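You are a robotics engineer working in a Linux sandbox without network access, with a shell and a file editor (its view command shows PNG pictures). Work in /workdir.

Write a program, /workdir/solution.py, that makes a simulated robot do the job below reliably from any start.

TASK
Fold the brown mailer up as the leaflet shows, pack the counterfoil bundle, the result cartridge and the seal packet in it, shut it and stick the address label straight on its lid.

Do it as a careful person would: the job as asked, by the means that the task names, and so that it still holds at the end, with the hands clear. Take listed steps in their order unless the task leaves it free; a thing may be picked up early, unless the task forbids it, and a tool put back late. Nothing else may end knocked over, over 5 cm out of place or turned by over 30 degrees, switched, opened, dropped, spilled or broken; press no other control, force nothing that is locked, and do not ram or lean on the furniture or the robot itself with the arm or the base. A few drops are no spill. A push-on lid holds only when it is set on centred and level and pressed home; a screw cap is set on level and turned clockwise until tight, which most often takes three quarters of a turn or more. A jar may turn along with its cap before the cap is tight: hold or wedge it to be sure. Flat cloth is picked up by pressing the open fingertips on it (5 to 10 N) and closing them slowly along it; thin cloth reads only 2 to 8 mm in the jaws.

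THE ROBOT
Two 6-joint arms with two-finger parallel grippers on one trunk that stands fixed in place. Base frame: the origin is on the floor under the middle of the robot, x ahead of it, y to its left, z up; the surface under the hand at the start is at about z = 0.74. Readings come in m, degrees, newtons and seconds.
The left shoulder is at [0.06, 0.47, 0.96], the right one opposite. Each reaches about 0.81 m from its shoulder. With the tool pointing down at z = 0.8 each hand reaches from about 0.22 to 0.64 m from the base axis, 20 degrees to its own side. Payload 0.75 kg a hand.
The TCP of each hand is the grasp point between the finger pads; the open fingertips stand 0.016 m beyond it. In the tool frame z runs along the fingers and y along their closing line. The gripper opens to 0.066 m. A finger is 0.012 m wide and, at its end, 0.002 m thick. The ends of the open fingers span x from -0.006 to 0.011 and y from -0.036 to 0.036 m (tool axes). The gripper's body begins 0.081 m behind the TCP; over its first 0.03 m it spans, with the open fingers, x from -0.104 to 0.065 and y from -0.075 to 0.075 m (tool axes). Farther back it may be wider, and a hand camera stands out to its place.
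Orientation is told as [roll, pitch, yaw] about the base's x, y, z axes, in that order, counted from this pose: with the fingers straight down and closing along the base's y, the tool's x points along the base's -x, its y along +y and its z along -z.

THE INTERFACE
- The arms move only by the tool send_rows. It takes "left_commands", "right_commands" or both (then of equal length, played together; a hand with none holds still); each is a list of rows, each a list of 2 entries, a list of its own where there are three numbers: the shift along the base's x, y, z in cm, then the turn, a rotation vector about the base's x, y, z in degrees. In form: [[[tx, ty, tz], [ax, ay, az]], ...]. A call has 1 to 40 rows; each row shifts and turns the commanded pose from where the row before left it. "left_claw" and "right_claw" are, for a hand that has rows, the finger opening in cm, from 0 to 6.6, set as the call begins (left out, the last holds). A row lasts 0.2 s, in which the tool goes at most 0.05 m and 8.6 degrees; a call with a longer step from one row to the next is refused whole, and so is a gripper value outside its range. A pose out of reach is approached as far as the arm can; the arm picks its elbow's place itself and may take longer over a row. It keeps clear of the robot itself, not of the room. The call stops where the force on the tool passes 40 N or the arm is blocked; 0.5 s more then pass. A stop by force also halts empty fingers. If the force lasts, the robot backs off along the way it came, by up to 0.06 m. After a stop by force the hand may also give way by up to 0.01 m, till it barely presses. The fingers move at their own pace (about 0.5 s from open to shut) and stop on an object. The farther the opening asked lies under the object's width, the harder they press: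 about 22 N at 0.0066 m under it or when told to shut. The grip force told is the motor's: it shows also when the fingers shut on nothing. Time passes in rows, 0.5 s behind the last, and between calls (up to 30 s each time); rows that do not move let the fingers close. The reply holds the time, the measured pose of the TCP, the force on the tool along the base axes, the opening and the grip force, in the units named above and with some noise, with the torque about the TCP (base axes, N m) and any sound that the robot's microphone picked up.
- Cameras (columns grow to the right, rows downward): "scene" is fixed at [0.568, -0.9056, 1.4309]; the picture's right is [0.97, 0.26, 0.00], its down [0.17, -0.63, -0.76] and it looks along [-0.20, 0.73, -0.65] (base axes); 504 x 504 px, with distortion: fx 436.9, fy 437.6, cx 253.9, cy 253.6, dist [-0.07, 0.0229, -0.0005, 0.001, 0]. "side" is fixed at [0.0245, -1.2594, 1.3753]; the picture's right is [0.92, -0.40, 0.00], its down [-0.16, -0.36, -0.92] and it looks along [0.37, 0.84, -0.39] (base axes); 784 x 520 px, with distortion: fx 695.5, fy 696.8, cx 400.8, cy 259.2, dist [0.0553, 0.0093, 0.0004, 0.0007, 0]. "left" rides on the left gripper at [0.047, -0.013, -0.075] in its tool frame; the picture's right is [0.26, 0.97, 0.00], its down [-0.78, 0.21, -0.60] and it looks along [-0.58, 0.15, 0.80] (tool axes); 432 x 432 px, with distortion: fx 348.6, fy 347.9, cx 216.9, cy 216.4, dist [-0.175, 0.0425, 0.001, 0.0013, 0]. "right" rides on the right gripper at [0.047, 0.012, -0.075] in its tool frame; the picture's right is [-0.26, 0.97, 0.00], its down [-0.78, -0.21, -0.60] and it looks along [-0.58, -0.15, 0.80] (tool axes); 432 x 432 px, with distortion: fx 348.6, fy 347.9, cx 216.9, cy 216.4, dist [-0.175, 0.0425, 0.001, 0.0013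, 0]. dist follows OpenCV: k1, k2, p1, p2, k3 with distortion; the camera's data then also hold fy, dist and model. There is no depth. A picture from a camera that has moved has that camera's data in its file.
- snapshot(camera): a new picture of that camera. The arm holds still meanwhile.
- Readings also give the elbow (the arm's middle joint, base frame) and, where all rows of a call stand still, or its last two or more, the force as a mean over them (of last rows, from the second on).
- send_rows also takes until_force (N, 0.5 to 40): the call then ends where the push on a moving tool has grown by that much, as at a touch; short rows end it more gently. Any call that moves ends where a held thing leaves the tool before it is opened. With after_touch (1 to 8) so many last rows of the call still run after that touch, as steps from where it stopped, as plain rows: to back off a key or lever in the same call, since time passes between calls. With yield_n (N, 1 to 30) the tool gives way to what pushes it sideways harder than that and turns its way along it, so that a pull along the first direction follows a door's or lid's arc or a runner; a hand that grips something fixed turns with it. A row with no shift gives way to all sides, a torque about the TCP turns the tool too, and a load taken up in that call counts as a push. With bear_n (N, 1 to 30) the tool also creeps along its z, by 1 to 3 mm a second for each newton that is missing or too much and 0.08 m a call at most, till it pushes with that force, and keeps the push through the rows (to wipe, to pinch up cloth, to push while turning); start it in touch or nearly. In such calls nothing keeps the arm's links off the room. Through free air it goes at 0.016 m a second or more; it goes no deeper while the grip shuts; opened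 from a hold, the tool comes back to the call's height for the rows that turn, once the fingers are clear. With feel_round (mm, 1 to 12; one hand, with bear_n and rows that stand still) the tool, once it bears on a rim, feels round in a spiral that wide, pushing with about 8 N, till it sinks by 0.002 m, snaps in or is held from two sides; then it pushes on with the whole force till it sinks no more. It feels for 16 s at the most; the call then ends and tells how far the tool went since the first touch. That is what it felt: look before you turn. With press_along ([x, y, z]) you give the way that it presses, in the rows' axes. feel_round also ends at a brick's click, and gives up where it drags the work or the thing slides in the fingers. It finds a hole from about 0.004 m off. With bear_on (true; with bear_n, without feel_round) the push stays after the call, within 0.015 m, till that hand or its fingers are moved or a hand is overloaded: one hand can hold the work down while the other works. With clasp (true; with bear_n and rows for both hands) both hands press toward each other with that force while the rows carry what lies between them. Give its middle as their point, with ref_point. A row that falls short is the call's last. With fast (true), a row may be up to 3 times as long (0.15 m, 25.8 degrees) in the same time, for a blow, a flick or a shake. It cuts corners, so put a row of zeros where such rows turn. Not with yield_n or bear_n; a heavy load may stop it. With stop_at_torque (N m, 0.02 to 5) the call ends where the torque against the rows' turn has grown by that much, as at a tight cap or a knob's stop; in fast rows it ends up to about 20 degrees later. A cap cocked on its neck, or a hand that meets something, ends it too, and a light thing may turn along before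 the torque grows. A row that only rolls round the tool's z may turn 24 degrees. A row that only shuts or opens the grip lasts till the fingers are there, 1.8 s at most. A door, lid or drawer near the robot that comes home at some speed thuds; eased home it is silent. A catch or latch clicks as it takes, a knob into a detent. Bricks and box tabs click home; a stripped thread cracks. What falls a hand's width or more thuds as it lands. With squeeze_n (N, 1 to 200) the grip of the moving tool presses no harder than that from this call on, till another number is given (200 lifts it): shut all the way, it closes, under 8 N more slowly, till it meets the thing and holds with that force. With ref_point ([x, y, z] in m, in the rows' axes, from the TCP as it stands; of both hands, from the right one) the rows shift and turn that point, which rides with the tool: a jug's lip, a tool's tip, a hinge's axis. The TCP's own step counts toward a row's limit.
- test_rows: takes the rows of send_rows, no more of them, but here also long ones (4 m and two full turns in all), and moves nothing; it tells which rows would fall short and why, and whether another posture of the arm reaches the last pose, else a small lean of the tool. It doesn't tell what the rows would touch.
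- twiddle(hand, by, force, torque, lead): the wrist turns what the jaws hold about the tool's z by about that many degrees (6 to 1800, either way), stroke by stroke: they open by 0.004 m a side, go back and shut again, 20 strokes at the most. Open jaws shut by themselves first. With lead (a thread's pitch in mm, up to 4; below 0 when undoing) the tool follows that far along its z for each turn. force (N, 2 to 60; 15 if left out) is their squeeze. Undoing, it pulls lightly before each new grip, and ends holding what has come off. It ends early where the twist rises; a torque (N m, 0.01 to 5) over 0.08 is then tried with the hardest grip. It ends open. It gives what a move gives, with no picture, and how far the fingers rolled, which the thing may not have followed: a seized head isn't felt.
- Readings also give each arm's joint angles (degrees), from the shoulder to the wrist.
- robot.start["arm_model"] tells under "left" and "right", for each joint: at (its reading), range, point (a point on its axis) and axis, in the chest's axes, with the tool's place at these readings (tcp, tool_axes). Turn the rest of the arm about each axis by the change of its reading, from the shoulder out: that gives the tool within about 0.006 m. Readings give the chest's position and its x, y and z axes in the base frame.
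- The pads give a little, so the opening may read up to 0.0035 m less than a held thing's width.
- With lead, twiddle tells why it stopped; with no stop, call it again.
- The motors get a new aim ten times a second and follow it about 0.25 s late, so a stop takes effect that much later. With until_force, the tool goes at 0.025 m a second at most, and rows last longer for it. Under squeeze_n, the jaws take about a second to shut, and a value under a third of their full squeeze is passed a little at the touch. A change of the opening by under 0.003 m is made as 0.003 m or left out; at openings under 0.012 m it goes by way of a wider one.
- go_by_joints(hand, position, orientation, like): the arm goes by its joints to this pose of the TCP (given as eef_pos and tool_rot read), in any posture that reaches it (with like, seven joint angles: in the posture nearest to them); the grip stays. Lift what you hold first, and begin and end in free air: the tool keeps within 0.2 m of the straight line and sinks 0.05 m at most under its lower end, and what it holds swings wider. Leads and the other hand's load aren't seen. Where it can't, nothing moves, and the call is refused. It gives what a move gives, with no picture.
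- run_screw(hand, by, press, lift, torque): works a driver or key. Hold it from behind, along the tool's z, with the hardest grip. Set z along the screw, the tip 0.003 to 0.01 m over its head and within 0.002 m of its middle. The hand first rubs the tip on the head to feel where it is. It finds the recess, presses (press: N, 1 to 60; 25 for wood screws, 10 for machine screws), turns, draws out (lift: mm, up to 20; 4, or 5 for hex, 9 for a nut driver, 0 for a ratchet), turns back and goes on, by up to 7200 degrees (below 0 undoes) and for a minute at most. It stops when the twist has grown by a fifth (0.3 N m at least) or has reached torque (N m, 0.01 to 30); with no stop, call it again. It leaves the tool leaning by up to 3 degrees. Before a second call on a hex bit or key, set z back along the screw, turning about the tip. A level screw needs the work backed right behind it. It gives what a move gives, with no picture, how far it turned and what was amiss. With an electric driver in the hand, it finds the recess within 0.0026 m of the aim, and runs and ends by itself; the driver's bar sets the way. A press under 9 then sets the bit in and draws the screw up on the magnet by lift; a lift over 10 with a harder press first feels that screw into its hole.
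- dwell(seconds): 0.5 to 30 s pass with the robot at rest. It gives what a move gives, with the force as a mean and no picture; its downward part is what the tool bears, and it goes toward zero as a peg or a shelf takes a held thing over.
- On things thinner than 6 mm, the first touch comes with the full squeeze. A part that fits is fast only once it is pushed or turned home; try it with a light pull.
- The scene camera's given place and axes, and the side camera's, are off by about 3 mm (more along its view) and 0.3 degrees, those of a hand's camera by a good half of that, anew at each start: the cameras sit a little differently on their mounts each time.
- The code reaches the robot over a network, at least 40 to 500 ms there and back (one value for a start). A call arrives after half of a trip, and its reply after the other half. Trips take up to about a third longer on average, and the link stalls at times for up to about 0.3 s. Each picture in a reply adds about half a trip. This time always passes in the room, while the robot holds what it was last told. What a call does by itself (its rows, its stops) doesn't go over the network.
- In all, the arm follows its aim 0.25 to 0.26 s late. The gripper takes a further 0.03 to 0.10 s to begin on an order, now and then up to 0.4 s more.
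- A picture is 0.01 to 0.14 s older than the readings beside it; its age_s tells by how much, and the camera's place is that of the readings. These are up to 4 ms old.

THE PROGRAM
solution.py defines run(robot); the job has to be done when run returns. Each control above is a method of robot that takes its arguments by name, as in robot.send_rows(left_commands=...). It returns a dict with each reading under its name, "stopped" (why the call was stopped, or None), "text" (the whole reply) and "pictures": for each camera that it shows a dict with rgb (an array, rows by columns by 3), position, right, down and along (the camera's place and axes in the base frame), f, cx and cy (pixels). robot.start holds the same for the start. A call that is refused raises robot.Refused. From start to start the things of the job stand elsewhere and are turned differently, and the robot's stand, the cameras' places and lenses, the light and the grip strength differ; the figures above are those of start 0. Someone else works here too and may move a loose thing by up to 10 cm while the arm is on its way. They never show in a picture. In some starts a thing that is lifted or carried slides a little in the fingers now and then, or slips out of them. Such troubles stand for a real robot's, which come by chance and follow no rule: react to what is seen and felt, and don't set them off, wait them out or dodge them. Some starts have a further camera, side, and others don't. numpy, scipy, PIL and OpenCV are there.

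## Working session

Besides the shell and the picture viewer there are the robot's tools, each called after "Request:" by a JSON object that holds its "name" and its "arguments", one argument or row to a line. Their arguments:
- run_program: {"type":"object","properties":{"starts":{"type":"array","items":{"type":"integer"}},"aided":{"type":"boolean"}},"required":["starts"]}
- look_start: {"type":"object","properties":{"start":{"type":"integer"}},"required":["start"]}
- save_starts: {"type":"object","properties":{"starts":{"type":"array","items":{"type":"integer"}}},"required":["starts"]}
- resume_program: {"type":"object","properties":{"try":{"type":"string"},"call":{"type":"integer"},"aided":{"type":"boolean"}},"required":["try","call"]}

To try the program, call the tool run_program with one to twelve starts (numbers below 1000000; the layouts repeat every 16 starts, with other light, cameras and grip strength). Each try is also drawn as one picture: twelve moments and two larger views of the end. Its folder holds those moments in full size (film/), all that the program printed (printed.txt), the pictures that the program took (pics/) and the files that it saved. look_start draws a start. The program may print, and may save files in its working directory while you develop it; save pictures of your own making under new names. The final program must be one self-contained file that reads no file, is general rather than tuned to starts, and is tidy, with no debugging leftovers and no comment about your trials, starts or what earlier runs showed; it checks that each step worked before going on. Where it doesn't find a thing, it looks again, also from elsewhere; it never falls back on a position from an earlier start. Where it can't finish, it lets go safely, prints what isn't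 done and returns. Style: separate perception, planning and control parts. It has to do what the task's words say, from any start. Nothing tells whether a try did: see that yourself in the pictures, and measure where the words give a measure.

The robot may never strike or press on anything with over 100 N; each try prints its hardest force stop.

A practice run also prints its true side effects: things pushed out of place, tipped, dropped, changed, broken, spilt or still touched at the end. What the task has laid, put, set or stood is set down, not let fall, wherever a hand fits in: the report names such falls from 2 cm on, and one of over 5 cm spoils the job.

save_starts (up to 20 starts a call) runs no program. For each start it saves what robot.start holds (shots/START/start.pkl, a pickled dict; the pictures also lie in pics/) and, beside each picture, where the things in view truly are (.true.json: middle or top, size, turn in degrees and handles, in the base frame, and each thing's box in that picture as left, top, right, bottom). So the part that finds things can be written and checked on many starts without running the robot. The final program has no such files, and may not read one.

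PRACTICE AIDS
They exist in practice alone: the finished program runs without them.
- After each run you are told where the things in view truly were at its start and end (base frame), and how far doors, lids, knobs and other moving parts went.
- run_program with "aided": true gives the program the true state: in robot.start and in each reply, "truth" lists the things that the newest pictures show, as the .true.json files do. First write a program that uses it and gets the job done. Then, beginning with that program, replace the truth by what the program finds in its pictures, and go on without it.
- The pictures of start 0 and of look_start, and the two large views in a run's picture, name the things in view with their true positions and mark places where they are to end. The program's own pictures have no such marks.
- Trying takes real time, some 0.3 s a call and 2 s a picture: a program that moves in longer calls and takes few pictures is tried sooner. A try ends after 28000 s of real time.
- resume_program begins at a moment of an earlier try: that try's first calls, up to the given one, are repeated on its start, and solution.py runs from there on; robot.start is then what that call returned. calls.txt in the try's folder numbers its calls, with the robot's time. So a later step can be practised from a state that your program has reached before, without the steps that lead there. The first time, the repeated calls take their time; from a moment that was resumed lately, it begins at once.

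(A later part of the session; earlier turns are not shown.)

Request:
{"name": "run_program", "arguments": {
  "starts": [0],
  "aided": true
}}

```text
start 0: the program ran to its end; ended at 16 s after 13 calls; force stops 0; side effects: none; picture: runs/002_start0/film.png
truly, at the start (base frame, m): brown mailer middle [0.419, -0.15, 0.741], turned -115.0 degrees; counterfoil bundle middle [0.543, 0.123, 0.748], turned 85.0 degrees; brown mailer inside top [0.422, -0.152, 0.743], turned -115.0 degrees; result cartridge middle [0.469, 0.241, 0.748], turned 87.0 degrees; seal packet middle [0.573, 0.299, 0.748], turned -179.0 degrees; address label middle [0.398, -0.409, 0.815], turned -85.0 degrees; brown mailer right outer wall middle [0.367, -0.259, 0.741], turned to -0.0 degrees (shut 90.0, open 0.0); brown mailer right front ear middle [0.298, -0.212, 0.741], turned to -0.0 degrees (shut 90.0, open 0.0); brown mailer front wall middle [0.343, -0.114, 0.741], turned to 0.0 degrees (shut 90.0, open 0.0); brown mailer right wall top middle [0.352, -0.292, 0.741], turned to -0.0 degrees (shut 90.0, open 0.0); brown mailer right back ear middle [0.447, -0.282, 0.741], turned to 0.0 degrees (shut 90.0, open 0.0); brown mailer right inner wall middle [0.337, -0.323, 0.741], turned to -0.0 degrees (shut 90.0, open 0.0); brown mailer back wall middle [0.495, -0.186, 0.741], turned to -0.0 degrees (shut 90.0, open 0.0); label feeder middle [0.443, -0.405, 0.777], turned -85.0 degrees; brown mailer left front ear middle [0.39, -0.017, 0.741], turned to -0.0 degrees (shut 90.0, open 0.0); brown mailer left outer wall middle [0.47, -0.04, 0.741], turned to -0.0 degrees (shut 90.0, open 0.0)
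truly, at the end (base frame, m): brown mailer middle [0.419, -0.15, 0.741], turned -115.0 degrees; counterfoil bundle middle [0.543, 0.123, 0.748], turned 85.0 degrees; brown mailer inside top [0.422, -0.152, 0.743], turned -115.0 degrees; result cartridge middle [0.469, 0.241, 0.748], turned 87.0 degrees; seal packet middle [0.573, 0.299, 0.748], turned -179.0 degrees; address label middle [0.398, -0.409, 0.815], turned -85.0 degrees; brown mailer lid middle [0.569, -0.221, 0.741], turned to -0.0 degrees (shut 90.0, open 0.0); brown mailer back wall middle [0.495, -0.186, 0.741], turned to -0.0 degrees (shut 90.0, open 0.0); brown mailer left lid wing middle [0.612, -0.13, 0.741], turned to 0.0 degrees (shut 90.0, open 0.0); brown mailer tuck flap middle [0.64, -0.255, 0.741], turned to -0.0 degrees (shut 90.0, open 0.0); brown mailer left back ear middle [0.539, -0.088, 0.741], turned to 0.0 degrees (shut 90.0, open 0.0); brown mailer right lid wing middle [0.526, -0.312, 0.741], turned to 0.0 degrees (shut 90.0, open 0.0); brown mailer right back ear middle [0.447, -0.282, 0.741], turned to 0.0 degrees (shut 90.0, open 0.0); brown mailer left outer wall middle [0.47, -0.04, 0.741], turned to -0.0 degrees (shut 90.0, open 0.0); label feeder middle [0.443, -0.405, 0.777], turned -85.0 degrees; brown mailer right outer wall middle [0.367, -0.259, 0.741], turned to -0.0 degrees (shut 90.0, open 0.0)
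truly, parts that move: brown mailer right outer wall turns from 90 (shut) to 0 (open) degrees: -0 at the start, -0 to -0 on the way, -0 at the end; brown mailer right front ear turns from 90 (shut) to 0 (open) degrees: -0 at the start, -0 to -0 on the way, -0 at the end; brown mailer front wall turns from 90 (shut) to 0 (open) degrees: 0 at the start, 0 to 0 on the way, 0 at the end; brown mailer right wall top turns from 90 (shut) to 0 (open) degrees: -0 at the start, -0 to -0 on the way, -0 at the end; brown mailer right back ear turns from 90 (shut) to 0 (open) degrees: 0 at the start, 0 to 0 on the way, 0 at the end; brown mailer right inner wall turns from 90 (shut) to 0 (open) degrees: -0 at the start, -0 to -0 on the way, -0 at the end; brown mailer back wall turns from 90 (shut) to 0 (open) degrees: -0 at the start, -0 to -0 on the way, -0 at the end; brown mailer left front ear turns from 90 (shut) to 0 (open) degrees: -0 at the start, -0 to -0 on the way, -0 at the end
bout the tool's z of", 'chest position', 'chest axes', 'truth', 'pictures']) dict_keys([])
time: 13.2
left_eef_pos: [0.322, 0.3942, 1.0187]
left_tool_rot: [0.3, 1.0, -0.2]
left_contact_force: [3.5, -1.5, 1.1]
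left_torque: [0.07, 0.11, -0.04]
left_grip_width: 0.066
left_grasp_force: 0.1
left_joint angles: [16.2, -15.0, 0.0, 114.0, 0.0, 82.1, 15.9]
left_elbow: [0.041, 0.476, 1.2649]
right_eef_pos: [0.5554, -0.3177, 0.9969]
right_tool_rot: [-0.9, -22.6, 0.7]
right_contact_force: [0.7, 1.2, -3.7]
right_torque: [0.02, -0.14, 0.04]
right_grip_width: 0.066
right_grasp_force: 0.1
right_joint angles: [20.2, 18.1, 0.0, 80.6, -9.4, 60.6, 22.7]
right_elbow: [0.2011, -0.418, 1.2269]
right joints allow a turn about the tool's z of: [150.0, -190.0]
chest position: [-0.0, 0.0, 0.96]
chest axes: [[1.0, 0.0, 0.0], [0.0, 1.0, 0.0], [0.0, 0.0, 1.0]]
dict_keys(['stopped', 'text', 'time', 'left_eef_pos', 'left_tool_rot', 'left_contact_force', 'left_torque', 'left_grip_width', 'left_grasp_force', 'left_joint angles', 'left_elbow', 'right_eef_pos', 'right_tool_rot', 'right_contact_force', 'right_torque', 'right_grip_width', 'right_grasp_force', 'right_joint angles', 'right_elbow', "right joints allow a turn about the tool's z of", 'chest position', 'chest axes', 'truth', 'pictures']) dict_keys([])
time: 15.6
left_eef_pos: [0.322, 0.3942, 1.0187]
left_tool_rot: [0.3, 1.0, -0.2]
left_contact_force: [4.9, -1.5, 1.4]
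left_torque: [0.08, 0.11, 0.04]
left_grip_width: 0.066
left_grasp_force: 0.0
left_joint angles: [16.2, -15.0, 0.0, 114.0, 0.0, 82.1, 15.9]
left_elbow: [0.041, 0.476, 1.2649]
right_eef_pos: [0.5552, -0.1951, 1.0101]
right_tool_rot: [-0.5, -23.8, 0.9]
right_contact_force: [-7.0, -5.2, -3.1]
right_torque: [0.13, -0.1, 0.02]
right_grip_width: 0.066
right_grasp_force: 0.0
right_joint angles: [33.6, 29.1, 0.0, 61.0, -13.8, 70.4, 35.2]
right_elbow: [0.2249, -0.3609, 1.193]
right joints allow a turn about the tool's z of: [140.0, -210.0]
chest position: [-0.0, 0.0, 0.96]
chest axes: [[1.0, 0.0, 0.0], [0.0, 1.0, 0.0], [0.0, 0.0, 1.0]]
dict_keys(['stopped', 'text', 'time', 'left_eef_pos', 'left_tool_rot', 'left_contact_force', 'left_torque', 'left_grip_width', 'left_grasp_force', 'left_joint angles', 'left_elbow', 'right_eef_pos', 'right_tool_rot', 'right_contact_force', 'right_torque', 'right_grip_width', 'right_grasp_force', 'right_joint angles', 'right_elbow', "right joints allow a turn about the tool's z of", 'chest position', 'chest axes', 'truth', 'pictures']) dict_keys([])
```

```bash
cd /workdir; ls runs/002_start0 runs/002_start0/*/; cat runs/002_start0/calls.txt; head -3 runs/002_start0/printed.txt | cut -c1-900; python3 -c "
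import cv2,glob,numpy as np
f=sorted(glob.glob('runs/002_start0/pics/*right.png'))[-6:]
print(f)
ims=[cv2.imread(x)[::-1,::-1] for x in f]
cv2.imwrite('tmp/a.png',np.vstack([np.hstack(ims[:3]),np.hstack(ims[3:])]))
"
```

```text
runs/002_start0:
calls.txt
film
film.png
pics
printed.txt
solution.py

runs/002_start0/film/:
00_0s.png
01_0s.png
02_7s.png
03_7s.png
04_7s.png
05_7s.png
06_13s.png
07_13s.png
08_13s.png
09_13s.png
10_16s.png
11_16s.png

runs/002_start0/pics/:
000_left.json
000_left.png
000_right.json
000_right.png
000_scene.json
000_scene.png
000_side.json
000_side.png
003_right.json
003_right.png
006_right.json
006_right.png
008_right.json
008_right.png
010_right.json
010_right.png
013_right.json
013_right.png
015_right.json
015_right.png
1 2.6 s send_rows
2 4.5 s send_rows
3 4.8 s snapshot
4 6.5 s send_rows
5 6.9 s snapshot
6 8.7 s send_rows
7 9.1 s snapshot
8 11.0 s send_rows
9 11.4 s snapshot
10 13.2 s send_rows
11 13.6 s snapshot
12 15.6 s send_rows
13 16.0 s snapshot
['Refused', '__class__', '__copy__', '__deepcopy__', '__delattr__', '__dict__', '__dir__', '__doc__', '__eq__', '__firstlineno__', '__format__', '__ge__', '__getattr__', '__getattribute__', '__getstate__', '__gt__', '__hash__', '__init__', '__init_subclass__', '__le__', '__lt__', '__module__', '__ne__', '__new__', '__reduce__', '__reduce_ex__', '__repr__', '__setattr__', '__sizeof__', '__static_attributes__', '__str__', '__subclasshook__', '__weakref__', '_answer', '_n', 'start']
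time: 2.6
left_eef_pos: [0.3224, 0.394, 1.0188]
['runs/002_start0/pics/003_right.png', 'runs/002_start0/pics/006_right.png', 'runs/002_start0/pics/008_right.png', 'runs/002_start0/pics/010_right.png', 'runs/002_start0/pics/013_right.png', 'runs/002_start0/pics/015_right.png']
```

View /workdir/tmp/a.png

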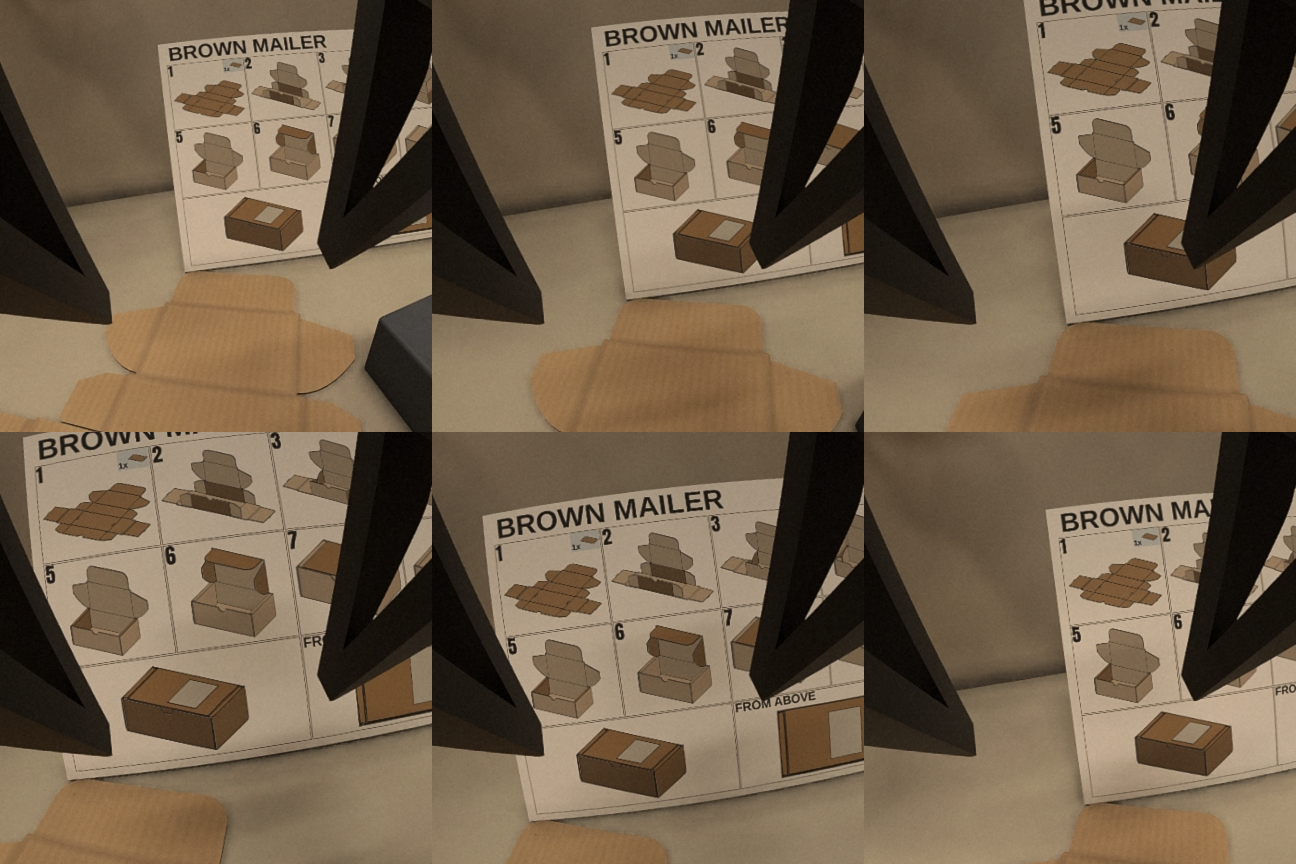

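```bash
cd /workdir; cat > solution.py <<'E'
import numpy as np
from scipy.spatial.transform import Rotation as Rot
def mv(robot,h,dp,rv=(0,0,0),**k):
    dp=np.array(dp,float)*100; rv=np.array(rv,float)
    n=int(max(1,np.ceil(np.linalg.norm(dp)/3),np.ceil(np.linalg.norm(rv)/6)))
    r=robot.send_rows(**{h+'_commands':[[list(dp/n),list(rv/n)]]*n},**k)
    return r
def run(robot):
    r=mv(robot,'left',[0,0.25,0])
    r=mv(robot,'right',[0.31,-0.10,-0.0],[0,-22,0])
    for dp in ([0,0,0],[0,-0.09,0],[-0.005,-0.09,0],[-0.005,-0.09,0],[-0.05,0,-0.07],[0.005,0.09,0],[0.005,0.09,0],[0.0,0.09,0],[-0.03,-0.12,-0.05],[0,-0.1,0]):
        r=mv(robot,'right',dp)
        r=robot.snapshot(camera='right')
        print(r['right_eef_pos'],[ (t['name'],t['centre']) for t in r['truth'] if 'leaf' in t['name']])
E
```

```text
(no output)
```

Request:
{"name": "run_program", "arguments": {
  "starts": [0],
  "aided": true
}}

```text
start 0: the program crashed; ended at 8 s after 4 calls; force stops 0; side effects: none; picture: runs/003_start0/film.png
truly, at the start (base frame, m): brown mailer middle [0.419, -0.15, 0.741], turned -115.0 degrees; counterfoil bundle middle [0.543, 0.123, 0.748], turned 85.0 degrees; brown mailer inside top [0.422, -0.152, 0.743], turned -115.0 degrees; result cartridge middle [0.469, 0.241, 0.748], turned 87.0 degrees; seal packet middle [0.573, 0.299, 0.748], turned -179.0 degrees; address label middle [0.398, -0.409, 0.815], turned -85.0 degrees; brown mailer right outer wall middle [0.367, -0.259, 0.741], turned to -0.0 degrees (shut 90.0, open 0.0); brown mailer right front ear middle [0.298, -0.212, 0.741], turned to -0.0 degrees (shut 90.0, open 0.0); brown mailer front wall middle [0.343, -0.114, 0.741], turned to 0.0 degrees (shut 90.0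, open 0.0); brown mailer right wall top middle [0.352, -0.292, 0.741], turned to -0.0 degrees (shut 90.0, open 0.0); brown mailer right back ear middle [0.447, -0.282, 0.741], turned to 0.0 degrees (shut 90.0, open 0.0); brown mailer right inner wall middle [0.337, -0.323, 0.741], turned to -0.0 degrees (shut 90.0, open 0.0); brown mailer back wall middle [0.495, -0.186, 0.741], turned to -0.0 degrees (shut 90.0, open 0.0); label feeder middle [0.443, -0.405, 0.777], turned -85.0 degrees; brown mailer left front ear middle [0.39, -0.017, 0.741], turned to -0.0 degrees (shut 90.0, open 0.0); brown mailer left outer wall middle [0.47, -0.04, 0.741], turned to -0.0 degrees (shut 90.0, open 0.0)
truly, at the end (base frame, m): brown mailer middle [0.419, -0.15, 0.741], turned -115.0 degrees; counterfoil bundle middle [0.543, 0.123, 0.748], turned 85.0 degrees; brown mailer inside top [0.422, -0.152, 0.743], turned -115.0 degrees; result cartridge middle [0.469, 0.241, 0.748], turned 87.0 degrees; seal packet middle [0.573, 0.299, 0.748], turned -179.0 degrees; address label middle [0.398, -0.409, 0.815], turned -85.0 degrees; mailer leaflet middle [0.754, -0.425, 0.873], turned -99.0 degrees; brown mailer tuck flap middle [0.64, -0.255, 0.741], turned to -0.0 degrees (shut 90.0, open 0.0); brown mailer lid middle [0.569, -0.221, 0.741], turned to -0.0 degrees (shut 90.0, open 0.0); brown mailer right lid wing middle [0.526, -0.312, 0.741], turned to 0.0 degrees (shut 90.0, open 0.0); brown mailer left lid wing middle [0.612, -0.13, 0.741], turned to 0.0 degrees (shut 90.0, open 0.0); brown mailer back wall middle [0.495, -0.186, 0.741], turned to -0.0 degrees (shut 90.0, open 0.0); label feeder middle [0.443, -0.405, 0.777], turned -85.0 degrees; brown mailer right back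 ear middle [0.447, -0.282, 0.741], turned to 0.0 degrees (shut 90.0, open 0.0); brown mailer left back ear middle [0.539, -0.088, 0.741], turned to 0.0 degrees (shut 90.0, open 0.0); brown mailer right outer wall middle [0.367, -0.259, 0.741], turned to -0.0 degrees (shut 90.0, open 0.0)
truly, parts that move: brown mailer right outer wall turns from 90 (shut) to 0 (open) degrees: -0 at the start, -0 to -0 on the way, -0 at the end; brown mailer right front ear turns from 90 (shut) to 0 (open) degrees: -0 at the start, -0 to -0 on the way, -0 at the end; brown mailer front wall turns from 90 (shut) to 0 (open) degrees: 0 at the start, 0 to 0 on the way, 0 at the end; brown mailer right wall top turns from 90 (shut) to 0 (open) degrees: -0 at the start, -0 to -0 on the way, -0 at the end; brown mailer right back ear turns from 90 (shut) to 0 (open) degrees: 0 at the start, 0 to 0 on the way, 0 at the end; brown mailer right inner wall turns from 90 (shut) to 0 (open) degrees: -0 at the start, -0 to -0 on the way, -0 at the end; brown mailer back wall turns from 90 (shut) to 0 (open) degrees: -0 at the start, -0 to -0 on the way, -0 at the end; brown mailer left front ear turns from 90 (shut) to 0 (open) degrees: -0 at the start, -0 to -0 on the way, -0 at the end
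Traceback (most recent call last):
  File "solution.py", line 14, in run
    print(r['right_eef_pos'],[ (t['name'],t['centre']) for t in r['truth'] if 'leaf' in t['name']])
          ~^^^^^^^^^^^^^^^^^
KeyError: 'right_eef_pos'
```

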